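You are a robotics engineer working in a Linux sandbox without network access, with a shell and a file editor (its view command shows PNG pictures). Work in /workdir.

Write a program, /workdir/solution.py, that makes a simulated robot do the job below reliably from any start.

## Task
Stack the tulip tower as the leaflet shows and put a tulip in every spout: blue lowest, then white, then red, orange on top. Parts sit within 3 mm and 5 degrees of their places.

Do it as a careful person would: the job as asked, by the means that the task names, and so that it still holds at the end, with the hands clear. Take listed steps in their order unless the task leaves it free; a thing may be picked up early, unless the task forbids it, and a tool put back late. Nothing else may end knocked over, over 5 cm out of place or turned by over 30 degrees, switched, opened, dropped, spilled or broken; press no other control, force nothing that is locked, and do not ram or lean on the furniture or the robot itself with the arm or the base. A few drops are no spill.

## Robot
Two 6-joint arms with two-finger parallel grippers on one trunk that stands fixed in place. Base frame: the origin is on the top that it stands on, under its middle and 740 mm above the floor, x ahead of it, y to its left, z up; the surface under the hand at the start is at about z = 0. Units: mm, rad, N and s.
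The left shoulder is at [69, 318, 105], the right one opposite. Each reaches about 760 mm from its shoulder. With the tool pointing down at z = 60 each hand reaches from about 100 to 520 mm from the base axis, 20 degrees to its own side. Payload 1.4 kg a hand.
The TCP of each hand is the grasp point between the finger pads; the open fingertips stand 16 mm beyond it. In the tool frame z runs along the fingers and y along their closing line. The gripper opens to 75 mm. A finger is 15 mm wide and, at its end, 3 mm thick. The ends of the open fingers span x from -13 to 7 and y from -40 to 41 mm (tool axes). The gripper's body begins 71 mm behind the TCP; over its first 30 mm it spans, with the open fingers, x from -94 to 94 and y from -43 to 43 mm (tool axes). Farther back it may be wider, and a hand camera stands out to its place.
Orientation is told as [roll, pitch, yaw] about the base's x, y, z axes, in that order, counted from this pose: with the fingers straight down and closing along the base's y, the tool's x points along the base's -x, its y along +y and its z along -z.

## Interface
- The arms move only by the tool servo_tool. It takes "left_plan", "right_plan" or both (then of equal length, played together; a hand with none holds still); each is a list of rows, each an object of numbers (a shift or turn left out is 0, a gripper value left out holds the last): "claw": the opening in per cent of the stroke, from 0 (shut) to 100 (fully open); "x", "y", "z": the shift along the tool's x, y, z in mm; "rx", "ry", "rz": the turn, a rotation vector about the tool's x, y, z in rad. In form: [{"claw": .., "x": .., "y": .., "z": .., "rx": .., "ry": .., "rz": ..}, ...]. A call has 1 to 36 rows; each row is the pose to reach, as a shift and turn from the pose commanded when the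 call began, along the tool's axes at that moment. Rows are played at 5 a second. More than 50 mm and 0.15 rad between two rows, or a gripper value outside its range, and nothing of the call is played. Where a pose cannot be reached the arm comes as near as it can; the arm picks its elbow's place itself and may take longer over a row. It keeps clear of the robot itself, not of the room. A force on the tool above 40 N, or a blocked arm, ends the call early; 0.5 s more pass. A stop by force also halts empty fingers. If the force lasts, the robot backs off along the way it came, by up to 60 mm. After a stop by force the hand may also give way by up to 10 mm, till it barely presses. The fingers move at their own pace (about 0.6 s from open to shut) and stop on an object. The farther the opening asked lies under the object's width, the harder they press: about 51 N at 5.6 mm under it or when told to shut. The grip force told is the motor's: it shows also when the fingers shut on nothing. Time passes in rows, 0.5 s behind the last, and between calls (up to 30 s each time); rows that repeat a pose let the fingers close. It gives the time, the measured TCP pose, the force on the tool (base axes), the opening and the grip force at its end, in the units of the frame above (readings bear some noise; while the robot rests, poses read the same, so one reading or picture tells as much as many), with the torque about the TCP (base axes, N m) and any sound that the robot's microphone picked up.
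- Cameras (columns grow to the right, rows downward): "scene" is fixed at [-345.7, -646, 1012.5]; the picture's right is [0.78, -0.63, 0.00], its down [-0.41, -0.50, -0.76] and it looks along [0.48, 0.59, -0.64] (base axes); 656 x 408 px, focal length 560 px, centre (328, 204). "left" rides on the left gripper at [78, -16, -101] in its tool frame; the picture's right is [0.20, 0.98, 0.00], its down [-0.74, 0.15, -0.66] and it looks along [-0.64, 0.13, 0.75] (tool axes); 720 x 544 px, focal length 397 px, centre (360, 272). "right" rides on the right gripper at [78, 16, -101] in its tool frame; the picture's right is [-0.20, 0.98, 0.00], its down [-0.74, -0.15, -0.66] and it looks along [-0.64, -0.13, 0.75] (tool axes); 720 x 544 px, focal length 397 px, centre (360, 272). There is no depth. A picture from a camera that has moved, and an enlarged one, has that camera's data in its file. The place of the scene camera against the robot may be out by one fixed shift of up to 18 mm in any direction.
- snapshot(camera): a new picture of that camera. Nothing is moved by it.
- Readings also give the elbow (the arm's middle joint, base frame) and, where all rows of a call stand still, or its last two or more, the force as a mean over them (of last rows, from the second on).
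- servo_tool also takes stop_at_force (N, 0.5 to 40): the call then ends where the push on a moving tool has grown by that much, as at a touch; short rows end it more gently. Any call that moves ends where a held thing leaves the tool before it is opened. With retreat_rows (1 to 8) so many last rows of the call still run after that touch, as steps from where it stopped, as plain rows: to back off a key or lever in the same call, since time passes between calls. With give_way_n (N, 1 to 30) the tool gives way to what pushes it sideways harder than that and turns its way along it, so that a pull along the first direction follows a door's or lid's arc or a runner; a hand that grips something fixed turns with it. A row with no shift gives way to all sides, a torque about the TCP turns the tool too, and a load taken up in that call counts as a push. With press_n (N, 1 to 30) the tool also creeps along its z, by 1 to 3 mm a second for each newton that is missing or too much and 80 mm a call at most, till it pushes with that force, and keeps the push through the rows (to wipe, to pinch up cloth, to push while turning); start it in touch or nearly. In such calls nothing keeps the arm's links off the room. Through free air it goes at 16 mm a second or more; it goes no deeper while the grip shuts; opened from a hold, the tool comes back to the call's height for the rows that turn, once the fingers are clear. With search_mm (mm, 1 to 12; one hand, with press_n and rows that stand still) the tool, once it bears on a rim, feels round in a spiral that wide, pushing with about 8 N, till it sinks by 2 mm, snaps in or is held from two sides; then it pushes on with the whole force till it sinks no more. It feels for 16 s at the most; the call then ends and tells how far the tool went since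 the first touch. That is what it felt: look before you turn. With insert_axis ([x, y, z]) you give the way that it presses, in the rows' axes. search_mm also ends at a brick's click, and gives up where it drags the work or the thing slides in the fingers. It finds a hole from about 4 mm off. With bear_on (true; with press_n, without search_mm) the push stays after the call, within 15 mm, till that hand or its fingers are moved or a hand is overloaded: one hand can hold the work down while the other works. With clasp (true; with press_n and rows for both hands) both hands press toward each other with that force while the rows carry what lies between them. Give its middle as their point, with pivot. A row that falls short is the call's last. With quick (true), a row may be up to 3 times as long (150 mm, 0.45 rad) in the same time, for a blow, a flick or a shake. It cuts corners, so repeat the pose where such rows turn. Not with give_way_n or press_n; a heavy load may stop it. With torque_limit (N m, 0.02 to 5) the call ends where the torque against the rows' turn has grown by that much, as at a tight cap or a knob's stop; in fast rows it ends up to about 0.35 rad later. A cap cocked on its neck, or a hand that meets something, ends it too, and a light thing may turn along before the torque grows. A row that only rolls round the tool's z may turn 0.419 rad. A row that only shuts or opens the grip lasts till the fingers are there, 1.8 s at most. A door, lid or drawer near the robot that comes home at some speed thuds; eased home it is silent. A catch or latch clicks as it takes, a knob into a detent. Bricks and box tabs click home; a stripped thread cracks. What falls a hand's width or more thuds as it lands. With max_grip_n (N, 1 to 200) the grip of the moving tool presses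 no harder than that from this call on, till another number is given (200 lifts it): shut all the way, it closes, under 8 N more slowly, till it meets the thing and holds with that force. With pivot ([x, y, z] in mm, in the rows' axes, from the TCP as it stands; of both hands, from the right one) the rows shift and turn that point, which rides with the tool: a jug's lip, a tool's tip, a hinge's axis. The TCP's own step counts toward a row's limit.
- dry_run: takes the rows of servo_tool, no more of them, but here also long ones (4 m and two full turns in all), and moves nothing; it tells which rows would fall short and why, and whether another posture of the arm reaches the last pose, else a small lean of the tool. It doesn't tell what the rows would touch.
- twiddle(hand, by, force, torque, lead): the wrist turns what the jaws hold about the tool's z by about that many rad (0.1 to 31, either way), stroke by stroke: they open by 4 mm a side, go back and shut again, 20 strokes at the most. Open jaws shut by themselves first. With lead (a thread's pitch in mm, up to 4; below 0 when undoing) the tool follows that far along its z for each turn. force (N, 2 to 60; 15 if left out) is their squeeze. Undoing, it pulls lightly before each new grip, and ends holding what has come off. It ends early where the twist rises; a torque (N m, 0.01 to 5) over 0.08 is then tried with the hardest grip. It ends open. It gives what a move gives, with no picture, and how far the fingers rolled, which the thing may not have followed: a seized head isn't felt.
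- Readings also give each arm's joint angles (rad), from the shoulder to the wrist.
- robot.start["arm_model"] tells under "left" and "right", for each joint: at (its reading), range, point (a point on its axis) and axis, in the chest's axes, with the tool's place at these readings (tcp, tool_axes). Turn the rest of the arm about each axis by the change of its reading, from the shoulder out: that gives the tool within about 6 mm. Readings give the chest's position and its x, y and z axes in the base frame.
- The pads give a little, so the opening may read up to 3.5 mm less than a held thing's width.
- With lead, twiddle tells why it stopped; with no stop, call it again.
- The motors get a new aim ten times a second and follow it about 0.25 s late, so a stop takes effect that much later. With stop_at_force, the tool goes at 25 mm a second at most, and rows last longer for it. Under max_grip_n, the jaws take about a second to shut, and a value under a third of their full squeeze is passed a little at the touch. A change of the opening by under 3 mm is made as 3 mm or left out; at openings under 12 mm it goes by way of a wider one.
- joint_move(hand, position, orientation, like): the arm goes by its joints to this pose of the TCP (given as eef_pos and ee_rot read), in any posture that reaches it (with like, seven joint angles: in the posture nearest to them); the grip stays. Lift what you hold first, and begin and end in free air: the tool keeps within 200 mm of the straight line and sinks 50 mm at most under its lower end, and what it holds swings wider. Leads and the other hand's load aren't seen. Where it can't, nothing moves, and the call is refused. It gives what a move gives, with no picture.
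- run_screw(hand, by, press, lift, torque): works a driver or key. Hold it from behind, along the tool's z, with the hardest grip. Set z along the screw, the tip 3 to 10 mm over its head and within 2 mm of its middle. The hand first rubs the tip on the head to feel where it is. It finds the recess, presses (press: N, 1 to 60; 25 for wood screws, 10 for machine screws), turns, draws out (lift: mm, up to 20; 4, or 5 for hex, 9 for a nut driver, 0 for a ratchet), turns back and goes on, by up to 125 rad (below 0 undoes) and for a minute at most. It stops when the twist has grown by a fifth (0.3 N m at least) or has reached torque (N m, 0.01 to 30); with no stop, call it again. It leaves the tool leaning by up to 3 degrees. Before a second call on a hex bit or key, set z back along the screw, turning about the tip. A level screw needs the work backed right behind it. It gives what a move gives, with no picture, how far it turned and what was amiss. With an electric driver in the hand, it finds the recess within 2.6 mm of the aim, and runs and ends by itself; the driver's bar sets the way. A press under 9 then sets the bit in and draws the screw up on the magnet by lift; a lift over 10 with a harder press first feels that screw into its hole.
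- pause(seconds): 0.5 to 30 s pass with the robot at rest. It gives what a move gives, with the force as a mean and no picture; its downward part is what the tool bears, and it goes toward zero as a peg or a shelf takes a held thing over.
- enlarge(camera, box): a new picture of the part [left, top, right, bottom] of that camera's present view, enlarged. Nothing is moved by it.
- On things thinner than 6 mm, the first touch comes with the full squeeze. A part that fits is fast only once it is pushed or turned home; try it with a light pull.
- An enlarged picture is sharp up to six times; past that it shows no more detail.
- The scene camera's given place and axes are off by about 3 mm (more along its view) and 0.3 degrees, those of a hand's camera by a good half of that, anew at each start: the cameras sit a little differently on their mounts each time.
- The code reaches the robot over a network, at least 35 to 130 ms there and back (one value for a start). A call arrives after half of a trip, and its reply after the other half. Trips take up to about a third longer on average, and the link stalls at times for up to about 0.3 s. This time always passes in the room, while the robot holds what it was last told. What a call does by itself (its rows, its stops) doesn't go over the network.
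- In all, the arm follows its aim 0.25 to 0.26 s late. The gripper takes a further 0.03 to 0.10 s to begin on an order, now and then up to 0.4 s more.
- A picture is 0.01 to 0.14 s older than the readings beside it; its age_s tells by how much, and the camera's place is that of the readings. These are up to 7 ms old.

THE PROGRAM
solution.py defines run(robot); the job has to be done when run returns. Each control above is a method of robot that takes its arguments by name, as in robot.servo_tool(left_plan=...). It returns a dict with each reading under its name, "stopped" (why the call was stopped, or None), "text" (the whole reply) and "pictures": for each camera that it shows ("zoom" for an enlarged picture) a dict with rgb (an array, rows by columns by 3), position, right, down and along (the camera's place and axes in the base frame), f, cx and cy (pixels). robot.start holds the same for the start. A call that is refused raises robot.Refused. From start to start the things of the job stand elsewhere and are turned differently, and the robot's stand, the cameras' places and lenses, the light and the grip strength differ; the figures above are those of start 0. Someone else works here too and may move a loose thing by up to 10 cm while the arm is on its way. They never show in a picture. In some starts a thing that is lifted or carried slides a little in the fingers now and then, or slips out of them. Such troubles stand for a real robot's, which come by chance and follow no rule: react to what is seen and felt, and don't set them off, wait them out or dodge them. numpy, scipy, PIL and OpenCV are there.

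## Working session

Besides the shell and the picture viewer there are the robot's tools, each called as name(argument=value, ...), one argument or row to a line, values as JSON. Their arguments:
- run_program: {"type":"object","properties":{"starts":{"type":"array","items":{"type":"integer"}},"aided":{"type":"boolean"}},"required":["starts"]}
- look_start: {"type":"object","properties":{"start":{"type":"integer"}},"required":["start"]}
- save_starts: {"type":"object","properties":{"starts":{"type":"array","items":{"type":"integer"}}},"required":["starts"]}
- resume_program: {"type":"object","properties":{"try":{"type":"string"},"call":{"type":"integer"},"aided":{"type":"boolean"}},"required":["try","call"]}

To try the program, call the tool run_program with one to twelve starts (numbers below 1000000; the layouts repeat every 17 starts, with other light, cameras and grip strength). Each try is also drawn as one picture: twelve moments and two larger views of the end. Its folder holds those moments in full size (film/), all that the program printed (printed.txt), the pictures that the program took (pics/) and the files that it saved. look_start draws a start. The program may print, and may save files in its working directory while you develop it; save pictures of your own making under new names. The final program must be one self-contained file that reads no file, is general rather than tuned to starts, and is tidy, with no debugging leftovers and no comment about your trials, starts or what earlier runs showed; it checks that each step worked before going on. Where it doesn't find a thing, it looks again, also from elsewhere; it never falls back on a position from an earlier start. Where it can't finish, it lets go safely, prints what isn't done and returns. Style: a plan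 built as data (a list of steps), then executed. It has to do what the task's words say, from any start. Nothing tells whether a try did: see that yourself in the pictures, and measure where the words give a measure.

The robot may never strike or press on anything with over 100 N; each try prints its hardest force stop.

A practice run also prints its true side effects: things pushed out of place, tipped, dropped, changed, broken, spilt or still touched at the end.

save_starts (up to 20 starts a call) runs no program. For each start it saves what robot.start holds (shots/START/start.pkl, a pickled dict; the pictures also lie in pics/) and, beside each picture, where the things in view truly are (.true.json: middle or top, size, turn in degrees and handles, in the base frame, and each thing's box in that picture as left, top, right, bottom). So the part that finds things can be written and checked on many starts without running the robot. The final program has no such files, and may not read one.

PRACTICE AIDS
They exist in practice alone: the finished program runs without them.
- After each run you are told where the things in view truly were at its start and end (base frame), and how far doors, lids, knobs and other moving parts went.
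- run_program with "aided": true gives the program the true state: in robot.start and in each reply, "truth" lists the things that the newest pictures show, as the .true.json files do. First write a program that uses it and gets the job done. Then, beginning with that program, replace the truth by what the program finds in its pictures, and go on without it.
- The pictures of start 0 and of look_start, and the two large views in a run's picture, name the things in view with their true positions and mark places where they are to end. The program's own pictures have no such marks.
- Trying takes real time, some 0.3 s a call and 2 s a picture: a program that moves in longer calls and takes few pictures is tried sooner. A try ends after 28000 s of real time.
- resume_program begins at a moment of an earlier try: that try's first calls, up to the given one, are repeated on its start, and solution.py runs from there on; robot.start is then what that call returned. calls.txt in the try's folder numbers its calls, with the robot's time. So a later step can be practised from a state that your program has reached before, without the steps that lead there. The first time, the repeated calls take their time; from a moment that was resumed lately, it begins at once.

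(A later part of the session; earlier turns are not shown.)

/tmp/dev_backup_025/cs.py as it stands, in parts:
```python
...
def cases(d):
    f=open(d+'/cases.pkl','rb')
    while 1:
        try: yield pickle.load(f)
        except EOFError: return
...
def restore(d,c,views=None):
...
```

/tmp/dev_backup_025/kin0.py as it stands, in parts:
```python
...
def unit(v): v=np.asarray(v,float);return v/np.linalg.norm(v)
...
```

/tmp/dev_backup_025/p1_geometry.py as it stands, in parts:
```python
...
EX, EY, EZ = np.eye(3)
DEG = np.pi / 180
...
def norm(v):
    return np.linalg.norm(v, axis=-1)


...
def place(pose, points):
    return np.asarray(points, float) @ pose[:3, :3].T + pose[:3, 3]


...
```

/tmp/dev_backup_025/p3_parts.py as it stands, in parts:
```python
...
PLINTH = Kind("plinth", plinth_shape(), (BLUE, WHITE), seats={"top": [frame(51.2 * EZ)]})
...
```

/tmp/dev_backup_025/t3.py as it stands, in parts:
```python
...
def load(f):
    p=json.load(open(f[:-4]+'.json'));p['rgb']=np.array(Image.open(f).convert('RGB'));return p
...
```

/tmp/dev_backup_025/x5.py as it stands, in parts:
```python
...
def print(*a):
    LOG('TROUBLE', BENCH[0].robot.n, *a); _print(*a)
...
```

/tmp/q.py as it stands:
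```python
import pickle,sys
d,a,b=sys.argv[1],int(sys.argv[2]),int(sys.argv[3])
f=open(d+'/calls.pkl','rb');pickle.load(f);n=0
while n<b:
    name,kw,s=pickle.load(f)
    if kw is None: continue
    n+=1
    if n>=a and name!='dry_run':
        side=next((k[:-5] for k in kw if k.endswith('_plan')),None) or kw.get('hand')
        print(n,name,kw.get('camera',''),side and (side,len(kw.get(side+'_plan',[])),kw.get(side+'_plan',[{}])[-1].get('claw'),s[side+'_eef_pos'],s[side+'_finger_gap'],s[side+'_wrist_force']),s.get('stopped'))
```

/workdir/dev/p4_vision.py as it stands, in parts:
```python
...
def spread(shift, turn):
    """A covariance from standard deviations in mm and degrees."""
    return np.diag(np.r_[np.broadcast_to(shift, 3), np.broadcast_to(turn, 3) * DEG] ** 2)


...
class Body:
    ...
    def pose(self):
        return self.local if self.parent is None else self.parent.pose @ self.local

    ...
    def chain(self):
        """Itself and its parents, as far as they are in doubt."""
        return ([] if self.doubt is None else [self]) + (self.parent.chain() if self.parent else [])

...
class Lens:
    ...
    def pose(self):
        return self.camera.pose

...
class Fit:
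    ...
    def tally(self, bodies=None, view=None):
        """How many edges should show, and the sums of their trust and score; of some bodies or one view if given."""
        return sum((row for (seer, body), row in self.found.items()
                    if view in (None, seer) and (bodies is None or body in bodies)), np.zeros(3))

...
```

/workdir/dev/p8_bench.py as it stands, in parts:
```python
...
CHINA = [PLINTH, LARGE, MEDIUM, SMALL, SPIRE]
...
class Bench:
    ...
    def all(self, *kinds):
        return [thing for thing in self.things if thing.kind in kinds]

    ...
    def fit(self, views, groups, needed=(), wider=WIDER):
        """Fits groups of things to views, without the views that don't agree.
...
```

run_program(
  starts=[210,212,213,214,215,216,217,218,219,220,228,235],
)

```text
start 210: the program ran to its end; ended at 1199 s after 682 calls; force stops 0; side effects: none; picture: runs/027_start210/film.png
truly, at the start (base frame, mm): large tower tier middle [172.0, 170.0, 29.0], turned -77.0 degrees; medium tower tier middle [445.0, 408.0, 29.0], turned -77.0 degrees; small tower tier middle [386.0, 622.0, 29.0], turned -52.0 degrees; tower spire middle [219.0, 18.0, 35.0], turned -69.0 degrees; blue wooden tulip middle [161.0, 449.0, 66.0], turned -76.0 degrees; blue wooden tulip middle [426.0, -148.0, 66.0], turned -88.0 degrees; blue wooden tulip middle [262.0, 426.0, 66.0], turned -76.0 degrees; blue wooden tulip middle [382.0, -196.0, 66.0], turned -88.0 degrees; white wooden tulip middle [217.0, 415.0, 66.0], turned -76.0 degrees; white wooden tulip middle [334.0, -152.0, 66.0], turned -88.0 degrees; white wooden tulip middle [295.0, 482.0, 66.0], turned -76.0 degrees; white wooden tulip middle [474.0, -192.0, 66.0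], turned -88.0 degrees; red wooden tulip middle [251.0, 471.0, 66.0], turned -76.0 degrees; red wooden tulip middle [331.0, -198.0, 66.0], turned -88.0 degrees; red wooden tulip middle [306.0, 437.0, 66.0], turned -76.0 degrees; red wooden tulip middle [380.0, -150.0, 66.0], turned -88.0 degrees
truly, at the end (base frame, mm): large tower tier middle [341.0, 149.0, 80.0], turned -90.0 degrees; medium tower tier middle [341.0, 149.0, 130.0], turned -90.0 degrees; small tower tier middle [342.0, 149.0, 180.0], turned -88.0 degrees; tower spire middle [341.0, 148.0, 236.0], turned 3.0 degrees; blue wooden tulip middle [284.0, 206.0, 117.0], turned -111.0 degrees; blue wooden tulip middle [398.0, 92.0, 117.0], turned -84.0 degrees; blue wooden tulip middle [398.0, 206.0, 117.0], turned -97.0 degrees; blue wooden tulip middle [283.0, 93.0, 117.0], turned -32.0 degrees; white wooden tulip middle [395.0, 202.0, 167.0], turned -135.0 degrees; white wooden tulip middle [394.0, 95.0, 167.0], turned -7.0 degrees; white wooden tulip middle [289.0, 203.0, 167.0], turned -126.0 degrees; white wooden tulip middle [288.0, 96.0, 167.0], turned -27.0 degrees; red wooden tulip middle [291.0, 196.0, 217.0], turned -116.0 degrees; red wooden tulip middle [392.0, 101.0, 217.0], turned -49.0 degrees; red wooden tulip middle [389.0, 200.0, 217.0], turned -87.0 degrees; red wooden tulip middle [294.0, 99.0, 217.0], turned -36.0 degrees
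The tower is stacked, with a tulip in every spout.

start 212: the program ran to its end; ended at 1219 s after 659 calls; force stops 0; side effects: none; picture: runs/027_start212/film.png
truly, at the start (base frame, mm): large tower tier middle [414.0, 108.0, 29.0], turned 171.0 degrees; medium tower tier middle [441.0, 420.0, 29.0], turned -82.0 degrees; small tower tier middle [198.0, 298.0, 29.0], turned 164.0 degrees; tower spire middle [172.0, 197.0, 35.0], turned -1.0 degrees; blue wooden tulip middle [175.0, 540.0, 66.0], turned -109.0 degrees; blue wooden tulip middle [256.0, 45.0, 66.0], turned -79.0 degrees; blue wooden tulip middle [247.0, 467.0, 66.0], turned -109.0 degrees; blue wooden tulip middle [220.0, -9.0, 66.0], turned -79.0 degrees; white wooden tulip middle [203.0, 482.0, 66.0], turned -109.0 degrees; white wooden tulip middle [165.0, 27.0, 66.0], turned -79.0 degrees; white wooden tulip middle [305.0, 496.0, 66.0], turned -109.0 degrees; white wooden tulip middle [310.0, 9.0, 66.0], turned -79.0 degrees; red wooden tulip middle [262.0, 510.0, 66.0], turned -109.0 degrees; red wooden tulip middle [170.0, -19.0, 66.0], turned -79.0 degrees; red wooden tulip middle [291.0, 452.0, 66.0], turned -109.0 degrees; red wooden tulip middle [211.0, 36.0, 66.0], turned -79.0 degrees
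truly, at the end (base frame, mm): large tower tier middle [340.0, 250.0, 80.0], turned -180.0 degrees; medium tower tier middle [339.0, 251.0, 130.0], turned -90.0 degrees; small tower tier middle [339.0, 251.0, 180.0], turned 93.0 degrees; tower spire middle [339.0, 252.0, 236.0], turned 3.0 degrees; blue wooden tulip middle [282.0, 307.0, 117.0], turned 174.0 degrees; blue wooden tulip middle [397.0, 307.0, 117.0], turned -2.0 degrees; blue wooden tulip middle [283.0, 192.0, 117.0], turned -173.0 degrees; blue wooden tulip middle [398.0, 194.0, 117.0], turned -145.0 degrees; white wooden tulip middle [392.0, 304.0, 167.0], turned -140.0 degrees; white wooden tulip middle [393.0, 198.0, 167.0], turned -10.0 degrees; white wooden tulip middle [285.0, 303.0, 167.0], turned -117.0 degrees; white wooden tulip middle [286.0, 197.0, 167.0], turned -33.0 degrees; red wooden tulip middle [288.0, 297.0, 217.0], turned -102.0 degrees; red wooden tulip middle [391.0, 204.0, 217.0], turned -99.0 degrees; red wooden tulip middle [386.0, 302.0, 217.0], turned -138.0 degrees; red wooden tulip middle [293.0, 200.0, 217.0], turned -65.0 degrees
The tower is stacked, with a tulip in every spout.

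start 213: the simulator could not run this start; take another

start 214: the simulator could not run this start; take another

start 215: the simulator could not run this start; take another

start 216: the program ran to its end; ended at 1169 s after 688 calls; force stops 0; side effects: none; picture: runs/027_start216/film.png
truly, at the start (base frame, mm): large tower tier middle [191.0, 144.0, 29.0], turned 2.0 degrees; medium tower tier middle [487.0, 447.0, 29.0], turned -9.0 degrees; small tower tier middle [500.0, 298.0, 29.0], turned 61.0 degrees; tower spire middle [265.0, 40.0, 35.0], turned 154.0 degrees; blue wooden tulip middle [167.0, 450.0, 66.0], turned -74.0 degrees; blue wooden tulip middle [308.0, -125.0, 66.0], turned -99.0 degrees; blue wooden tulip middle [268.0, 431.0, 66.0], turned -74.0 degrees; blue wooden tulip middle [255.0, -163.0, 66.0], turned -99.0 degrees; white wooden tulip middle [224.0, 418.0, 66.0], turned -74.0 degrees; white wooden tulip middle [217.0, -110.0, 66.0], turned -99.0 degrees; white wooden tulip middle [299.0, 488.0, 66.0], turned -74.0 degrees; white wooden tulip middle [346.0, -177.0, 66.0], turned -99.0 degrees; red wooden tulip middle [255.0, 475.0, 66.0], turned -74.0 degrees; red wooden tulip middle [205.0, -155.0, 66.0], turned -99.0 degrees; red wooden tulip middle [312.0, 444.0, 66.0], turned -74.0 degrees; red wooden tulip middle [263.0, -117.0, 66.0], turned -99.0 degrees
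truly, at the end (base frame, mm): large tower tier middle [341.0, 200.0, 80.0], turned 90.0 degrees; medium tower tier middle [340.0, 200.0, 130.0], turned 1.0 degrees; small tower tier middle [340.0, 199.0, 180.0], turned 93.0 degrees; tower spire middle [340.0, 200.0, 236.0], turned -177.0 degrees; blue wooden tulip middle [397.0, 257.0, 117.0], turned -87.0 degrees; blue wooden tulip middle [284.0, 142.0, 117.0], turned -27.0 degrees; blue wooden tulip middle [284.0, 257.0, 117.0], turned -92.0 degrees; blue wooden tulip middle [398.0, 143.0, 117.0], turned -83.0 degrees; white wooden tulip middle [287.0, 252.0, 167.0], turned -96.0 degrees; white wooden tulip middle [394.0, 147.0, 167.0], turned -124.0 degrees; white wooden tulip middle [393.0, 253.0, 167.0], turned -92.0 degrees; white wooden tulip middle [288.0, 146.0, 167.0], turned -32.0 degrees; red wooden tulip middle [289.0, 246.0, 217.0], turned -100.0 degrees; red wooden tulip middle [294.0, 148.0, 217.0], turned -60.0 degrees; red wooden tulip middle [387.0, 251.0, 217.0], turned -107.0 degrees; red wooden tulip middle [392.0, 153.0, 217.0], turned -90.0 degrees
The medium tier has slipped from the hand.
Trying again, as the left arm stopped: stopped in row 8 (left hand): the held thing left the tool; the commanded pose is now the measured one.
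Trying again, as the medium tier is not where it was.
The tower is stacked, with a tulip in every spout.

start 217: the simulator could not run this start; take another

start 218: the program ran to its end; ended at 1141 s after 652 calls; force stops 0; side effects: none; picture: runs/027_start218/film.png
truly, at the start (base frame, mm): large tower tier middle [167.0, -151.0, 29.0], turned 108.0 degrees; medium tower tier middle [445.0, -324.0, 29.0], turned 20.0 degrees; small tower tier middle [213.0, 192.0, 29.0], turned -63.0 degrees; tower spire middle [434.0, 17.0, 35.0], turned -91.0 degrees; blue wooden tulip middle [326.0, 163.0, 66.0], turned -79.0 degrees; blue wooden tulip middle [392.0, -444.0, 66.0], turned -156.0 degrees; blue wooden tulip middle [425.0, 136.0, 66.0], turned -79.0 degrees; blue wooden tulip middle [342.0, -482.0, 66.0], turned -103.0 degrees; white wooden tulip middle [380.0, 127.0, 66.0], turned -79.0 degrees; white wooden tulip middle [307.0, -427.0, 66.0], turned -103.0 degrees; white wooden tulip middle [461.0, 190.0, 66.0], turned -79.0 degrees; white wooden tulip middle [431.0, -502.0, 66.0], turned -103.0 degrees; red wooden tulip middle [416.0, 181.0, 66.0], turned -79.0 degrees; red wooden tulip middle [292.0, -470.0, 66.0], turned -103.0 degrees; red wooden tulip middle [470.0, 145.0, 66.0], turned -79.0 degrees; red wooden tulip middle [352.0, -437.0, 66.0], turned -103.0 degrees
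truly, at the end (base frame, mm): large tower tier middle [341.0, -149.0, 80.0], turned 90.0 degrees; medium tower tier middle [341.0, -149.0, 130.0], turned 1.0 degrees; small tower tier middle [342.0, -149.0, 180.0], turned -179.0 degrees; tower spire middle [342.0, -150.0, 236.0], turned -89.0 degrees; blue wooden tulip middle [397.0, -92.0, 117.0], turned -87.0 degrees; blue wooden tulip middle [398.0, -206.0, 117.0], turned -145.0 degrees; blue wooden tulip middle [284.0, -92.0, 117.0], turned -153.0 degrees; blue wooden tulip middle [284.0, -206.0, 117.0], turned -96.0 degrees; white wooden tulip middle [288.0, -97.0, 167.0], turned -106.0 degrees; white wooden tulip middle [395.0, -202.0, 167.0], turned -92.0 degrees; white wooden tulip middle [394.0, -95.0, 167.0], turned -130.0 degrees; white wooden tulip middle [289.0, -203.0, 167.0], turned -94.0 degrees; red wooden tulip middle [293.0, -101.0, 217.0], turned -137.0 degrees; red wooden tulip middle [392.0, -197.0, 217.0], turned -83.0 degrees; red wooden tulip middle [391.0, -100.0, 217.0], turned -94.0 degrees; red wooden tulip middle [294.0, -198.0, 217.0], turned -70.0 degrees
The tower is stacked, with a tulip in every spout.

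start 219: the program ran to its end; ended at 1186 s after 661 calls; force stops 0; side effects: none; picture: runs/027_start219/film.png
truly, at the start (base frame, mm): large tower tier middle [224.0, -104.0, 29.0], turned -26.0 degrees; medium tower tier middle [441.0, 396.0, 29.0], turned -141.0 degrees; small tower tier middle [203.0, 270.0, 29.0], turned 44.0 degrees; blue wooden tulip middle [171.0, 538.0, 66.0], turned -127.0 degrees; blue wooden tulip middle [423.0, 78.0, 66.0], turned -58.0 degrees; blue wooden tulip middle [217.0, 446.0, 66.0], turned -127.0 degrees; blue wooden tulip middle [409.0, 15.0, 66.0], turned -58.0 degrees; white wooden tulip middle [180.0, 474.0, 66.0], turned -127.0 degrees; white wooden tulip middle [345.0, 29.0, 66.0], turned -58.0 degrees; white wooden tulip middle [281.0, 455.0, 66.0], turned -127.0 degrees; white wooden tulip middle [486.0, 64.0, 66.0], turned -58.0 degrees; red wooden tulip middle [245.0, 483.0, 66.0], turned -127.0 degrees; red wooden tulip middle [254.0, 418.0, 66.0], turned -127.0 degrees; red wooden tulip middle [384.0, 53.0, 66.0], turned -58.0 degrees; orange wooden tulip middle [458.0, 100.0, 66.0], turned -58.0 degrees; tulip tower plinth middle [340.0, 250.0, 30.0], turned -90.0 degrees
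truly, at the end (base frame, mm): large tower tier middle [340.0, 250.0, 80.0], turned 1.0 degrees; medium tower tier middle [339.0, 251.0, 130.0], turned -88.0 degrees; small tower tier middle [339.0, 251.0, 180.0], turned 3.0 degrees; tower spire middle [339.0, 251.0, 236.0], turned -176.0 degrees; blue wooden tulip middle [282.0, 307.0, 117.0], turned 175.0 degrees; blue wooden tulip middle [398.0, 194.0, 117.0], turned -5.0 degrees; blue wooden tulip middle [396.0, 308.0, 117.0], turned 179.0 degrees; blue wooden tulip middle [284.0, 192.0, 117.0], turned -26.0 degrees; white wooden tulip middle [285.0, 303.0, 167.0], turned -151.0 degrees; white wooden tulip middle [394.0, 199.0, 167.0], turned -5.0 degrees; white wooden tulip middle [391.0, 306.0, 167.0], turned -172.0 degrees; white wooden tulip middle [288.0, 197.0, 167.0], turned -38.0 degrees; red wooden tulip middle [288.0, 297.0, 217.0], turned -148.0 degrees; red wooden tulip middle [391.0, 204.0, 217.0], turned -47.0 degrees; red wooden tulip middle [385.0, 303.0, 217.0], turned -166.0 degrees; red wooden tulip middle [293.0, 199.0, 217.0], turned -35.0 degrees
Trying again, as the small tier is not where it was.
The tower is stacked, with a tulip in every spout.

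start 220: the program ran to its end; ended at 1211 s after 706 calls; force stops 0; side effects: none; picture: runs/027_start220/film.png
truly, at the start (base frame, mm): large tower tier middle [193.0, 206.0, 29.0], turned 67.0 degrees; medium tower tier middle [477.0, 352.0, 29.0], turned -115.0 degrees; small tower tier middle [529.0, 605.0, 29.0], turned 114.0 degrees; tower spire middle [298.0, 148.0, 35.0], turned 158.0 degrees; blue wooden tulip middle [225.0, 440.0, 66.0], turned -70.0 degrees; blue wooden tulip middle [329.0, -53.0, 66.0], turned -121.0 degrees; blue wooden tulip middle [327.0, 429.0, 66.0], turned -70.0 degrees; blue wooden tulip middle [266.0, -69.0, 66.0], turned -121.0 degrees; white wooden tulip middle [284.0, 413.0, 66.0], turned -70.0 degrees; white wooden tulip middle [250.0, -5.0, 66.0], turned -121.0 degrees; white wooden tulip middle [355.0, 488.0, 66.0], turned -70.0 degrees; white wooden tulip middle [344.0, -116.0, 66.0], turned -121.0 degrees; red wooden tulip middle [311.0, 472.0, 66.0], turned -70.0 degrees; red wooden tulip middle [222.0, -42.0, 66.0], turned -121.0 degrees; red wooden tulip middle [370.0, 445.0, 66.0], turned -70.0 degrees; red wooden tulip middle [289.0, -29.0, 66.0], turned -121.0 degrees
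truly, at the end (base frame, mm): large tower tier middle [341.0, 251.0, 80.0], turned 91.0 degrees; medium tower tier middle [341.0, 251.0, 130.0], turned -88.0 degrees; small tower tier middle [341.0, 251.0, 180.0], turned 94.0 degrees; tower spire middle [341.0, 251.0, 236.0], turned -175.0 degrees; blue wooden tulip middle [283.0, 307.0, 117.0], turned -50.0 degrees; blue wooden tulip middle [397.0, 308.0, 117.0], turned -62.0 degrees; blue wooden tulip middle [284.0, 192.0, 117.0], turned -173.0 degrees; blue wooden tulip middle [399.0, 194.0, 117.0], turned -145.0 degrees; white wooden tulip middle [393.0, 305.0, 167.0], turned -61.0 degrees; white wooden tulip middle [396.0, 200.0, 167.0], turned -115.0 degrees; white wooden tulip middle [286.0, 302.0, 167.0], turned -82.0 degrees; white wooden tulip middle [289.0, 196.0, 167.0], turned -95.0 degrees; red wooden tulip middle [289.0, 297.0, 217.0], turned -89.0 degrees; red wooden tulip middle [393.0, 205.0, 217.0], turned -115.0 degrees; red wooden tulip middle [296.0, 198.0, 217.0], turned -123.0 degrees; red wooden tulip middle [387.0, 303.0, 217.0], turned -59.0 degrees
The tower is stacked, with a tulip in every spout.

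start 228: the program ran to its end; ended at 1320 s after 726 calls; force stops 0; side effects: none; picture: runs/027_start228/film.png
truly, at the start (base frame, mm): large tower tier middle [193.0, 143.0, 29.0], turned -20.0 degrees; medium tower tier middle [229.0, 457.0, 29.0], turned 39.0 degrees; small tower tier middle [114.0, 457.0, 31.0], turned -137.0 degrees; tower spire middle [122.0, -141.0, 35.0], turned -133.0 degrees; blue wooden tulip middle [129.0, 626.0, 66.0], turned -97.0 degrees; blue wooden tulip middle [306.0, 10.0, 66.0], turned -91.0 degrees; blue wooden tulip middle [214.0, 569.0, 66.0], turned -97.0 degrees; blue wooden tulip middle [259.0, -35.0, 66.0], turned -91.0 degrees; white wooden tulip middle [169.0, 575.0, 66.0], turned -97.0 degrees; white wooden tulip middle [214.0, 12.0, 66.0], turned -91.0 degrees; white wooden tulip middle [266.0, 609.0, 66.0], turned -97.0 degrees; white wooden tulip middle [351.0, -36.0, 66.0], turned -91.0 degrees; red wooden tulip middle [220.0, 615.0, 66.0], turned -97.0 degrees; red wooden tulip middle [208.0, -34.0, 66.0], turned -91.0 degrees; red wooden tulip middle [260.0, 563.0, 66.0], turned -97.0 degrees; red wooden tulip middle [260.0, 11.0, 66.0], turned -91.0 degrees
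truly, at the end (base frame, mm): large tower tier middle [240.0, 300.0, 80.0], turned -1.0 degrees; medium tower tier middle [240.0, 300.0, 130.0], turned -2.0 degrees; small tower tier middle [241.0, 301.0, 180.0], turned -92.0 degrees; tower spire middle [241.0, 301.0, 236.0], turned -91.0 degrees; blue wooden tulip middle [184.0, 358.0, 117.0], turned -84.0 degrees; blue wooden tulip middle [296.0, 241.0, 117.0], turned -126.0 degrees; blue wooden tulip middle [298.0, 356.0, 117.0], turned -88.0 degrees; blue wooden tulip middle [183.0, 243.0, 117.0], turned -88.0 degrees; white wooden tulip middle [295.0, 351.0, 167.0], turned -142.0 degrees; white wooden tulip middle [186.0, 248.0, 167.0], turned -89.0 degrees; white wooden tulip middle [189.0, 354.0, 167.0], turned -104.0 degrees; white wooden tulip middle [292.0, 245.0, 167.0], turned -119.0 degrees; red wooden tulip middle [291.0, 349.0, 217.0], turned 151.0 degrees; red wooden tulip middle [288.0, 250.0, 217.0], turned -90.0 degrees; red wooden tulip middle [193.0, 351.0, 217.0], turned -112.0 degrees; red wooden tulip middle [190.0, 253.0, 217.0], turned -59.0 degrees
Trying again, as the left arm stopped: it fell short.
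Trying again, as the white tulip is not where it was.
The tower is stacked, with a tulip in every spout.

start 235: the simulator could not run this start; take another
```

```bash
cd /workdir/dev; export OMP_NUM_THREADS=1 OPENBLAS_NUM_THREADS=1; cat p3_parts.py; (timeout 570 python cases.py ../runs/027_start220 & timeout 570 python cases.py ../runs/027_start219; wait)
```

```text
# ---------------------------------------------------------------- the things of the job; origins are at their feet

SPOUT_LEAN, DROOP = 35 * DEG, 3.7 * DEG
SPOUT = [(-36, 4, WHITE), (-32, 7.2, WHITE), (-8.9, 7.2, BLUE), (-5.4, 7.2, WHITE), (0, 8.7, WHITE)]
SPOUT_CIRCLES = [(-8.9, 7.2), (-5.4, 7.2), (0, 8.7), (0, 6.2)]


def spout_frames(width):
    """The mouths of a tier's spouts, z pointing out of them."""
    mouth = frame((width / np.sqrt(2) + 21.1, 0, 45.9), rot(EY * SPOUT_LEAN))
    return [quarter @ spin(EZ * np.pi / 4) @ mouth for quarter in QUARTERS]


def tier_shape(width, foot, hollow):
    shape = Shape()
    shape.foot(foot, 9)
    shape.block(width, 9, 50.8, PAINTED, 0.3)
    shape.decorate(width, 0.809 * width, 13.6, 45.3)
    shape.rim(width + 0.5, hollow, 50.8, 58, BLUE, 0.2)
    for mouth in spout_frames(width):
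        shape.lathe(mouth, SPOUT, SPOUT_CIRCLES)
        shape.string(place(mouth, -29 * EZ), place(mouth, -5 * EZ), 9)
    for quarter in QUARTERS:
        shape.string(place(quarter, (width / 2 - 11, width / 2 - 11, 12)),
                     place(quarter, (width / 2 - 11, width / 2 - 11, 48)), 14)
    return shape.done()


def plinth_shape():
    shape = Shape(3.0)
    shape.block(114.3, 0, 13, WHITE, 0.5)
    shape.block(105.9, 13, 15.5, BLUE, 0.2)
    shape.block(90, 15.5, 51.8, PAINTED, 0.5)
    shape.decorate(90, 73, 20.1, 47.5)
    shape.rim(79.2, 45.4, 51.8, 60, WHITE, 0.4)
    return shape.done()


def spire_shape():
    shape = Shape(1.2)
    shape.foot(25.8, 7.6)
    shape.block(33.3, 7.6, 29.8, PAINTED, 0.4)
    shape.decorate(33.3, 26.8, 10.3, 27.5)
    neck = [(29.8, 13.6, BLUE), (36.3, 7.25, WHITE), (61.1, 7.25, BLUE), (64.8, 7.25, WHITE), (70, 8.6, WHITE)]
    shape.lathe(np.eye(4), neck, [row[:2] for row in neck] + [(70, 6)])
    shape.string(40 * EZ, 64 * EZ, 9)
    shape.string(17 * EZ, 17 * EZ, 22)
    return shape.done()


TULIP_HEAD = [(83, 3.5), (84.5, 7.5), (87, 9.5), (91, 11.2), (96, 12), (101, 11.9), (107, 11)]
TULIP_MIDDLE, TULIP_TOP = 98, 115
HOLES = [np.array([x, y, 8.5]) for x in (-23, 23) for y in (-69, -23, 23, 69)]
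HOLE_DEPTH = 23.5


def tulip_shape(paint):
    shape = Shape(1.5)
    shape.lathe(np.eye(4), [(0, 1.4, GREEN), (1.6, 2.7, GREEN), (83, 2.7, GREEN)], [(0, 1.2)])
    shape.lathe(np.eye(4), [(*row, paint) for row in TULIP_HEAD])
    shape.lathe(np.eye(4), [(107, 11, BLACK), (TULIP_TOP, 9.5, BLACK)], outlined=False)
    shape.string(3 * EZ, 80 * EZ, 3.5, 7)
    shape.string(94 * EZ, 105 * EZ, 12)
    return shape.done()


def holder_shape():
    shape = Shape(1.5)
    shape.box((-42.4, -88.3, 0), (42.4, 88.3, 32), BEECH, bevel=0.3)
    for hole in HOLES:
        shape.circle(frame(hole + HOLE_DEPTH * EZ), 3.6)
    return shape.done()


def leaflet_shape():
    shape = Shape(8.0)
    shape.box((0, -202, 0), (1.5, 202, 305), WHITE, spin(EY * 0.52), 0)
    shape.box((2, -202, 0), (150, 202, 1.5), OTHER, bevel=None)
    return shape.done()


def resting_poses(shape, balance):
    """The poses in which a shape can lie on the table, tipped about its y; balance is the height of its weight."""
    outline = shape.vertices[:, [0, 2]]
    hull, poses = ConvexHull(outline), []
    for (x, z, depth), ends in zip(hull.equations, hull.simplices):
        first, second = (outline[ends] - (0, balance)) @ (z, -x)
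        if first * second < 0 and x > -1e-6 and abs(first - second) > 15:
            turn = spin(EY * np.arctan2(x, -z))
            poses.append(shifted(turn, -place(turn, shape.middle) * (1, 1, 0) - depth * EZ))
    return sorted(poses, key=lambda pose: -pose[2, 2])


def grip_pose(tilt, x, z, short=0.0):
    """The tool's pose in a thing's frame: leaning by tilt degrees, and stopping short of the point x, 0, z."""
    return frame((x, 0, z), rot(-tilt * DEG * EY) @ TOOL_DOWN) @ frame(-short * EZ)


@dataclass(eq=False)
class Kind:
    """What a thing looks like, how it can lie, how to take it, and the seats that it offers to others.

    Grips are pairs of a tool pose and its cost; width is what they hold; entry is how deep it goes into a seat.
    """
    name: str
    shape: Shape
    telltales: tuple
    turns: int = 4
    rests: list = field(default_factory=lambda: [np.eye(4)])
    width: float = 0.0
    grips: list = ()
    entry: float = 0.0
    seats: dict = field(default_factory=dict)
    weight: float = 0.1

    @property
    def is_tulip(self):
        return self.turns > 4

    @property
    def opening(self):
        return min(self.width + (15 if self.is_tulip else 20), OPEN_GAP)


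def tier_kind(name, width, foot, hollow, weight):
    shape = tier_shape(width, foot, hollow)
    seats = {"top": [frame(50.2 * EZ)], "spout": [mouth @ frame(-SPOUT_DEPTH * EZ) for mouth in spout_frames(width)]}
    grips = [(grip_pose(*row), min(((row[0] - 25) / 22) ** 2, 9)) for row in TIER_GRIPS]
    return Kind(name, shape, (BLUE, WHITE), 4, resting_poses(shape, 31), width, grips, 7.2, seats, weight)


def tulip_kind(name, paint):
    shape = tulip_shape(paint)
    grips = [(grip_pose(tilt, 0, TULIP_MIDDLE, short), ((tilt - 15) / 35) ** 2 + abs(short) / 7)
             for short, tilts in TULIP_GRIPS.items() for tilt in tilts]
    return Kind(name, shape, (paint, GREEN), 72, resting_poses(shape, 82)[:1], 23, grips, SPOUT_DEPTH)


TOOL_DOWN = np.diag([-1.0, 1, -1])
TIER_GRIPS = [(-50, -1, 67), (-45, -4, 66), (-38, -6, 64), (-30, -6, 61), (-20, -6, 59), (-10, -4, 56), (0, -3, 53),
              (10, -3, 50), (20, -2, 47), (30, -1, 46), (40, 0, 47), (50, 0, 50), (60, 2, 53), (70, 6, 54)]
TULIP_GRIPS = {0: range(-20, 121, 10), 9: range(40, 121, 10), -15: range(30, 81, 10), -28: range(35, 71, 5),
               -40: range(45, 71, 5)}
OPEN_GAP = 75.0
SPOUT_DEPTH = 30.0
PLINTH = Kind("plinth", plinth_shape(), (BLUE, WHITE), seats={"top": [frame(51.2 * EZ)]})
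LARGE = tier_kind("large tier", 58, 44, 40.8, 1.9)
MEDIUM = tier_kind("medium tier", 50, 39.3, 33.5, 1.45)
SMALL = tier_kind("small tier", 42, 32, 27, 1.05)
SPIRE = Kind("spire", spire_shape(), (BLUE, WHITE), 4, resting_poses(spire_shape(), 24), 33.3,
             [(grip_pose(tilt, 0, 25, 7), ((tilt - 25) / 30) ** 2) for tilt in range(0, 100, 8)], 7.2,
             {"spout": [frame((70 - SPOUT_DEPTH) * EZ)]}, 0.3)
TULIPS = {paint: tulip_kind(name + " tulip", paint) for paint, name in
          ((BLUE, "blue"), (WHITE, "white"), (RED, "red"), (ORANGE, "orange"), (YELLOW, "yellow"))}
SOME_TULIP = tulip_kind("tulip", BLOSSOM)
HOLDER = Kind("holder", holder_shape(), (RED, YELLOW, BEECH), 2, seats={"hole": [frame(hole) for hole in HOLES]})
LEAFLET = Kind("leaflet", leaflet_shape(), (WHITE, WHITE), 1)
```

```bash
cd /workdir/dev; export OMP_NUM_THREADS=1 OPENBLAS_NUM_THREADS=1; cat > g6.py <<'E'
"""yaw of the stacked parts against the plinth, as the fit before each case left them"""
from cs import *
import sys
for d in sys.argv[1:]:
    prev=None;print(d)
    for c in cases(d):
        if prev is not None and prev['stack'][1] in ('measure','confirm','audit') and prev['ok']:
            b,_,_,_=restore(d,c,[]) ; pl=b.all(PLINTH)[0]
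            row=[]
            for k in CHINA:
                t=b.all(k)[0]
                if t is pl or pl in t.chain()[1:] or (t.parent in [a.tool for a in b.arms]):
                    y=np.degrees(np.arctan2(t.pose[1,0],t.pose[0,0]));row.append('%5.1f'%((y+45)%90-45))
            ld=[(a.name[0],a.load.kind.name[:3]) for a in b.arms if a.load]
            n=prev['things'][prev['needed'][0]] if prev['needed'] else None
            if prev['stack'][1]=='confirm' and n:
                t=b.things[[i for i,x in enumerate(c['things']) if x[0]==n[0]][0]]
                print(prev['k'],'after',n[0][:6],last,np.round((t.pose[:3,3]-pl.pose[:3,3])[:2]),' '.join(row))
            elif ld and ld[0][1] in('lar','med','sma','spi'): print(prev['k'],'    ',ld,' '.join(row))
            last=ld or last
        prev=c
E
python g6.py ../runs/027_start220 ../runs/027_start219
```

```text
../runs/027_start220
21      [('r', 'lar')]   0.2   0.2
22      [('r', 'lar')]   0.2  -0.1
23      [('r', 'lar')]   0.3  -0.0
24      [('r', 'lar')]   0.3   0.2
26 after large  [('r', 'lar')] [0. 1.]   0.4   0.1
30      [('l', 'med')]   0.0   0.7   0.6
31      [('l', 'med')]   0.0   0.7   0.7
33 after medium [('l', 'med')] [0. 1.]   0.1   0.7   0.6
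37      [('l', 'sma')]   1.0   0.7   0.6   0.9
38      [('l', 'sma')]   1.2   0.8   0.7   0.6
40 after small  [('l', 'sma')] [-1.  1.]   1.4   0.7   0.5   0.4
44      [('l', 'spi')]   0.4   0.9   0.6   0.6 -42.3
46 after spire [('l', 'spi')] [-123.  312.]   0.9   1.0   0.6   0.3
50      [('l', 'spi')]   0.8   0.7   0.6   0.3   0.3
51      [('l', 'spi')]   0.7   0.5   0.5   0.3   0.1
53 after spire [('l', 'spi')] [-1. -0.]   0.6   0.5   0.6   0.3  -0.2
60 after blue t [('r', 'blu')] [ 31. -31.]   0.2   0.6   0.6   0.3   0.3
67 after blue t [('l', 'blu')] [31. 31.]   1.0   0.8   0.6   0.4   0.2
73 after blue t [('l', 'blu')] [-31.  31.]   0.0   0.7   0.6   0.4   0.8
79 after blue t [('l', 'blu')] [-30. -31.]   0.3   0.7   0.7   0.3   0.8
86 after white  [('r', 'whi')] [ 27. -26.]   0.1   0.7   0.7   0.4   0.3
93 after white  [('l', 'whi')] [26. 28.]   0.6   0.7   0.7   0.4  -0.1
99 after white  [('l', 'whi')] [-28.  27.]   0.9   0.8   0.4   0.1   0.2
106 after white  [('r', 'whi')] [-26. -28.]  -0.1   0.7   1.8   1.4   1.3
113 after red tu [('l', 'red')] [22. 24.]   0.7   0.9   1.9   1.5   1.1
120 after red tu [('r', 'red')] [ 24. -22.]   0.9   0.7   1.8   2.2   2.0
126 after red tu [('l', 'red')] [-22. -23.]   0.2   0.7   1.8   2.0   1.9
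132 after red tu [('l', 'red')] [-25.  22.]   0.6   0.8   1.8   3.9   3.5
139 after orange [('l', 'ora')] [-0.  2.]   1.0   1.1   2.2   4.1   4.3
../runs/027_start219
25      [('l', 'lar')]   0.1  -0.0
26      [('l', 'lar')]   0.1  -0.2
27      [('l', 'lar')]   0.0   0.0
29 after large  [('l', 'lar')] [-0. -0.]   0.1  -0.0
33      [('l', 'med')]   0.1  -0.1   0.3
34      [('l', 'med')]   0.0  -0.0  -0.1
36 after medium [('l', 'med')] [-1. -0.]   0.0  -0.1  -0.1
42      [('l', 'sma')]  -0.1  -0.1  -0.2  -0.1
43      [('l', 'sma')]  -0.2  -0.1  -0.2  -0.2
45 after small  [('l', 'sma')] [-1.  1.]  -0.2  -0.1  -0.1   0.1
49      [('l', 'spi')]   0.2   0.3  -0.3  -0.1  -0.1
50      [('l', 'spi')]   0.2   0.4  -0.3  -0.1   0.1
52 after spire [('l', 'spi')] [-1. -0.]   0.2   0.2  -0.2  -0.1  -0.5
59 after blue t [('l', 'blu')] [31. 31.]   0.1  -0.1  -0.2  -0.0  -0.1
67 after blue t [('r', 'blu')] [ 32. -30.]   0.5   1.6   1.5   1.7   1.6
74 after blue t [('l', 'blu')] [-32.  31.]   0.4   1.6   1.4   1.6   1.4
81 after blue t [('r', 'blu')] [-31. -31.]   0.3   1.2   1.3   1.6   1.8
87 after white  [('l', 'whi')] [26. 28.]   0.3   1.2   1.3   1.4   1.6
94 after white  [('r', 'whi')] [ 27. -26.]   1.0   1.2   1.6   1.8   1.6
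101 after white  [('l', 'whi')] [-29.  27.]   0.4   1.2   1.4   1.8   1.5
107 after white  [('l', 'whi')] [-27. -27.]  -0.1   1.1   1.4   1.4   1.1
114 after red tu [('l', 'red')] [22. 24.]   0.9   1.1   1.6   1.8   1.5
120 after red tu [('r', 'red')] [ 24. -21.]   1.2   1.5   1.7   3.3   3.4
126 after red tu [('l', 'red')] [-26.  22.]   0.7   1.2   1.7   3.6   3.3
133 after red tu [('r', 'red')] [-21. -24.]   0.4   1.5   1.8   3.6   3.2
139 after orange [('l', 'ora')] [-1.  1.]   1.2   1.5   1.9   3.7   3.2
```

```bash
cd /workdir/dev; export OMP_NUM_THREADS=1 OPENBLAS_NUM_THREADS=1; cat > g7.py <<'E'
"""the tulip against its spout through an insertion: tangential, normal, axial offsets of foot and head"""
from cs import *
import sys
d=sys.argv[1];ks=[range(int(a.split('-')[0]),int(a.split('-')[1])+1) for a in sys.argv[2:]]
for c in cases(d):
    if any(c['k'] in r for r in ks) and c['stack'][1] in ('measure','confirm'):
        b,views,groups,needed=restore(d,c);b.surveyed=True
        t=needed[0];par=needed[1] if len(needed)>1 else t.parent
        def tell():
            seat=min((par.pose@s for s in par.kind.seats['spout']),key=lambda s:norm(s[:3,3]-t.pose[:3,3]))
            up=seat[:3,2];tang=unit(np.cross(EZ,up));nor=np.cross(tang,up)
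            y=np.degrees(np.arctan2(par.pose[1,0],par.pose[0,0]))
            return ' '.join(str(np.round((place(t.pose,z*EZ)-place(seat,z*EZ))@np.array([tang,nor,up]).T,1)) for z in (0,98))+' yaw %.1f'%((y+45)%90-45)
        s=tell();b.fit(views,groups,needed);print(c['k'],c['n'],c['stack'][1:4:2],s,'->',tell())
E
python g7.py ../runs/027_start219 54-67 115-120; python g7.py ../runs/027_start220 100-106 115-120 127-132;  python /tmp/q.py ../runs/027_start219 270 300 | grep servo
```

```text
55 227 ['measure', 'give'] [-0.2  0.7 50.2] [-0.   0.1 50.2] yaw 0.2 -> [ 1.1 -0.2 49.9] [-1.2 -1.4 49.9] yaw 0.1
56 231 ['measure', 'line_up'] [-0.3  1.7 34. ] [-1.1  2.1 34. ] yaw 0.1 -> [-0.2  2.1 33.5] [-1.1  2.6 33.5] yaw 0.0
57 236 ['measure', 'line_up'] [-0.4  0.3 35.9] [-1.4 -0.4 35.9] yaw 0.0 -> [ 0.3  0.8 36.2] [-0.7  0.  36.1] yaw 0.1
58 241 ['measure', 'insert'] [-0.8  0.8 -0.4] [-0.3  0.7 -0.4] yaw 0.1 -> [-0.   1.  -0.2] [ 0.1  1.1 -0.2] yaw -0.1
59 246 ['confirm', 'give'] [ 0.  -0.8  0. ] [-0.   5.5 -0.2] yaw -0.1 -> [ 0.1 -0.5 -0.2] [-0.   5.6 -0.3] yaw -0.1
62 263 ['measure', 'give'] [ 0.4 -2.6 52.3] [-0.  -2.7 52.3] yaw 0.1 -> [-3.  -3.3 52.8] [ 0.2 -4.8 52.8] yaw 0.0
63 267 ['measure', 'line_up'] [-2.   9.3 24.9] [ 0.3  9.4 24.9] yaw 0.0 -> [-2.8 10.5 26.3] [-0.6 10.4 26.3] yaw 0.4
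64 278 ['measure', 'line_up'] [ 1.3  0.1 36.7] [ 0.9  0.8 36.7] yaw 0.4 -> [-0.7  0.5 36.9] [-0.7  0.8 36.8] yaw 1.0
65 283 ['measure', 'insert'] [ 2.8 -2.   3.4] [ 1.1 -2.1  3.3] yaw 1.0 -> [ 0.2 -0.6  4.2] [ 0.1 -1.7  4.2] yaw 1.6
66 287 ['measure', 'insert'] [ 3.4 -2.  -0. ] [ 2.3 -1.5 -0. ] yaw 1.6 -> [ 0.1 -0.5  0.1] [ 2.1 -1.3  0.1] yaw 1.6
67 292 ['confirm', 'give'] [-0.  -0.8  0. ] [ 0.   5.5 -0.2] yaw 1.6 -> [ 0.4 -1.2  0. ] [-3.   5.4 -0.3] yaw 1.6
117 545 ['measure', 'give'] [ 1.3 -1.7 52.6] [ 0.9 -1.8 52.6] yaw 1.7 -> [ 1.5 -0.9 52.1] [-2.7 -1.  52. ] yaw 1.9
118 549 ['measure', 'line_up'] [-1.5  0.4 36.4] [-1.6  0.4 36.4] yaw 1.9 -> [-1.8  0.2 36.6] [-1.9  0.2 36.6] yaw 1.9
119 558 ['measure', 'insert'] [ 1.8  0.  -0.7] [ 1.8  0.7 -0.7] yaw 1.9 -> [0.6 1.  0.1] [-1.3  1.6  0. ] yaw 3.4
120 563 ['confirm', 'give'] [ 0.  -0.8  0. ] [-0.   5.5 -0.2] yaw 3.4 -> [ 0.5 -0.6  0.2] [-0.6  6.1 -0. ] yaw 3.3
102 494 ['measure', 'give'] [-3.3  0.6 50.1] [-2.9  0.5 50.1] yaw 0.3 -> [-5.3  3.4 50.6] [-5.6  1.2 50.6] yaw 0.6
103 498 ['measure', 'line_up'] [ 1.   2.2 34.6] [ 1.   1.6 34.6] yaw 0.6 -> [ 2.9  2.5 33.2] [ 2.5  1.7 33.1] yaw 0.5
104 509 ['measure', 'line_up'] [ 0.9  0.7 35.7] [ 1.7  0.2 35.7] yaw 0.5 -> [-0.2  0.4 36.4] [ 1.1  0.1 36.4] yaw 0.5
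105 514 ['measure', 'insert'] [ 0.  -1.   1.4] [ 0.2 -0.3  1.4] yaw 0.5 -> [-0.4 -0.5  1.1] [-1.3  0.4  1.1] yaw 1.8
106 519 ['confirm', 'give'] [-0.  -0.8  0. ] [ 0.   5.5 -0.2] yaw 1.8 -> [ 0.3 -0.6 -0.3] [-1.   5.3 -0.5] yaw 1.8
116 577 ['measure', 'give'] [-1.8 -2.6 52. ] [-1.8 -2.8 52. ] yaw 1.6 -> [-1.3 -1.6 52.9] [-0.9 -1.7 52.9] yaw 1.5
117 581 ['measure', 'line_up'] [ 0.5  4.1 31.4] [ 1.2  4.2 31.4] yaw 1.5 -> [ 0.2  3.4 30.3] [ 1.2  3.6 30.3] yaw 1.6
118 591 ['measure', 'line_up'] [ 0.3  0.  35.6] [ 0.3  0.4 35.6] yaw 1.6 -> [ 0.3 -0.6 35.2] [ 0.2 -0.2 35.2] yaw 1.6
119 596 ['measure', 'insert'] [ 1.2  0.  -0.2] [ 1.   0.2 -0.2] yaw 1.6 -> [0.9 0.9 0. ] [0.3 1.2 0. ] yaw 2.2
120 601 ['confirm', 'give'] [ 0.  -0.8  0. ] [-0.   5.5 -0.2] yaw 2.2 -> [ 0.6 -0.6  0.1] [ 0.4  5.7 -0.1] yaw 2.2
129 642 ['measure', 'give'] [-2.6  1.1 50.6] [-2.1  0.7 50.6] yaw 0.2 -> [-2.1  0.6 50.1] [-6.  -0.3 50. ] yaw 1.9
130 646 ['measure', 'line_up'] [ 1.4  0.2 37.1] [ 1.8 -0.3 37.1] yaw 1.9 -> [ 1.4  0.3 37.8] [ 2.4 -0.2 37.8] yaw 1.8
131 653 ['measure', 'insert'] [ 2.2 -0.6  0.3] [ 2.4 -0.6  0.3] yaw 1.8 -> [0.1 0.  0.2] [-2.6  0.3  0.2] yaw 3.9
132 658 ['confirm', 'give'] [-0.  -0.8  0. ] [ 0.   5.5 -0.2] yaw 3.9 -> [ 0.3 -0.8  0. ] [-0.7  5.8 -0.2] yaw 3.9
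270 servo_tool  ('right', 5, None, [423.2, 165.3, 183.9], 23.5, [1.7, 1.7, 0.1]) None
271 servo_tool  ('right', 5, None, [420.9, 166.8, 193.6], 23.5, [4.6, 2.4, 1.3]) None
272 servo_tool  ('right', 5, None, [421.4, 167.4, 196.5], 23.5, [-2.7, -2.2, -2.5]) None
273 servo_tool  ('right', 5, None, [421.3, 166.9, 196.0], 23.5, [1.4, -0.2, -0.6]) None
274 servo_tool  ('right', 5, None, [420.5, 166.2, 195.2], 23.5, [1.3, 0.5, 0.2]) None
275 servo_tool  ('right', 5, None, [421.9, 166.3, 195.2], 23.5, [1.2, 1.7, -0.5]) None
279 servo_tool  ('right', 11, None, [416.1, 174.1, 186.3], 23.5, [3.1, 1.7, 2.1]) None
280 servo_tool  ('right', 13, None, [407.6, 182.8, 169.9], 23.5, [-3.1, -2.6, -1.4]) None
284 servo_tool  ('right', 7, None, [407.2, 185.7, 166.5], 23.5, [3.3, 2.4, 1.2]) None
288 servo_tool  ('right', 2, 50.66666666666667, [407.1, 185.7, 166.5], 38.4, [-0.2, -1.2, -0.7]) None
289 servo_tool  ('right', 11, None, [414.9, 153.0, 198.0], 38.4, [3.6, 2.3, 2.1]) None
294 servo_tool  ('right', 18, None, [239.7, 43.1, 203.0], 38.4, [-1.5, 0.8, -0.7]) None
296 servo_tool  ('left', 36, None, [174.6, 534.5, 154.2], 37.7, [0.7, -2.0, -0.7]) None
298 servo_tool  ('left', 11, None, [177.3, 539.8, 108.5], 37.7, [-0.5, -0.7, -0.4]) None
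300 servo_tool  ('left', 5, None, [177.5, 536.2, 109.0], 37.7, [-0.6, 0.0, -1.7]) None
```

```bash
cd /workdir/dev; export OMP_NUM_THREADS=1 OPENBLAS_NUM_THREADS=1; cat > g8.py <<'E'
from cs import *
import sys
d=sys.argv[1];play=float(sys.argv[2]);st=None
yaw=lambda t:(np.degrees(np.arctan2(t.pose[1,0],t.pose[0,0]))+45)%90-45
for c in cases(d):
    if c['k']<52: continue
    b,views,groups,needed=restore(d,c);b.surveyed=True;pl=b.all(PLINTH)[0]
    pl.play=spread((.8,.8,0),(0,0,play))
    if st: pl.local,pl.doubt=st
    f=b.fit(views,groups,needed);st=pl.local,pl.doubt
    if f and c['stack'][3]=='insert' or c['stack'][1]=='audit': print(c['k'],needed[-1].kind.name[:5],' '.join('%5.1f'%yaw(b.all(k)[0]) for k in CHINA),'plinth edges %d'%f.tally([pl])[0],'sd %.2f'%(np.sqrt(pl.doubt[5,5])/DEG),flush=True)
E
python g8.py ../runs/027_start219 0.4 > /tmp/a.txt & python g8.py ../runs/027_start219 0.1 > /tmp/b.txt; wait; paste /tmp/a.txt /tmp/b.txt; cat p1_geometry.py | grep -n "^def " 
```

```text
58 large   0.1  -0.1  -0.1   0.2   0.5 plinth edges 73 sd 0.25	58 large   0.1  -0.1  -0.1   0.2   0.5 plinth edges 73 sd 0.17
65 large   0.3   1.6   1.6   2.0   1.9 plinth edges 9 sd 0.49	65 large   0.2   1.6   1.6   2.0   1.9 plinth edges 9 sd 0.25
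66 large   0.4   1.6   1.6   2.0   1.7 plinth edges 9 sd 0.49	66 large   0.2   1.6   1.6   2.0   1.7 plinth edges 9 sd 0.25
73 large   0.3   1.5   1.4   1.6   1.4 plinth edges 120 sd 0.20	73 large   0.3   1.5   1.4   1.6   1.4 plinth edges 120 sd 0.14
80 large   0.3   1.2   1.1   1.6   2.0 plinth edges 47 sd 0.29	80 large   0.3   1.2   1.1   1.6   2.0 plinth edges 47 sd 0.18
86 mediu   0.4   1.3   1.3   1.5   1.2 plinth edges 20 sd 0.37	86 mediu   0.3   1.2   1.3   1.5   1.2 plinth edges 20 sd 0.22
93 mediu   0.9   1.3   1.6   1.8   1.5 plinth edges 0 sd 0.65	93 mediu   0.4   1.3   1.6   1.8   1.5 plinth edges 0 sd 0.30
100 mediu   0.4   1.1   1.5   1.8   1.4 plinth edges 41 sd 0.30	100 mediu   0.4   1.1   1.5   1.8   1.4 plinth edges 41 sd 0.20
106 mediu  -0.1   1.1   1.5   1.5   1.1 plinth edges 39 sd 0.24	106 mediu   0.1   1.2   1.5   1.5   1.1 plinth edges 38 sd 0.16
113 small   0.9   1.2   1.6   1.8   1.7 plinth edges 0 sd 0.65	113 small   0.2   1.1   1.6   1.8   1.7 plinth edges 0 sd 0.27
119 small   1.1   1.5   1.8   3.4   3.2 plinth edges 0 sd 0.65	119 small   0.5   1.4   1.8   3.3   3.1 plinth edges 0 sd 0.31
125 small   0.7   1.2   1.7   3.6   3.7 plinth edges 6 sd 0.41	125 small   0.6   1.2   1.7   3.6   3.7 plinth edges 5 sd 0.27
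132 small   0.4   1.5   1.8   3.7   3.4 plinth edges 33 sd 0.29	132 small   0.4   1.5   1.8   3.7   3.4 plinth edges 33 sd 0.18
138 spire   1.0   1.4   1.8   3.6   3.3 plinth edges 0 sd 0.72	138 spire   0.5   1.2   1.7   3.6   3.3 plinth edges 0 sd 0.28
140 plint   0.5   1.2   1.7   3.4   3.4 plinth edges 92 sd 0.31	140 plint   0.5   1.2   1.7   3.4   3.4 plinth edges 92 sd 0.23
26:def unit(v):
31:def norm(v):
35:def rot(vector):
39:def rotvec(matrix):
43:def frame(position=(0, 0, 0), turn=np.eye(3)):
50:def spin(vector):
54:def inv(pose):
59:def place(pose, points):
63:def shifted(pose, by):
67:def nudged(pose, step, centre):
72:def offset(start, end, centre):
78:def turn_between(a, b):
83:def angle_between(a, b):
87:def along(position, axis):
92:def blend(start, end, share):
97:def ring(count):
```

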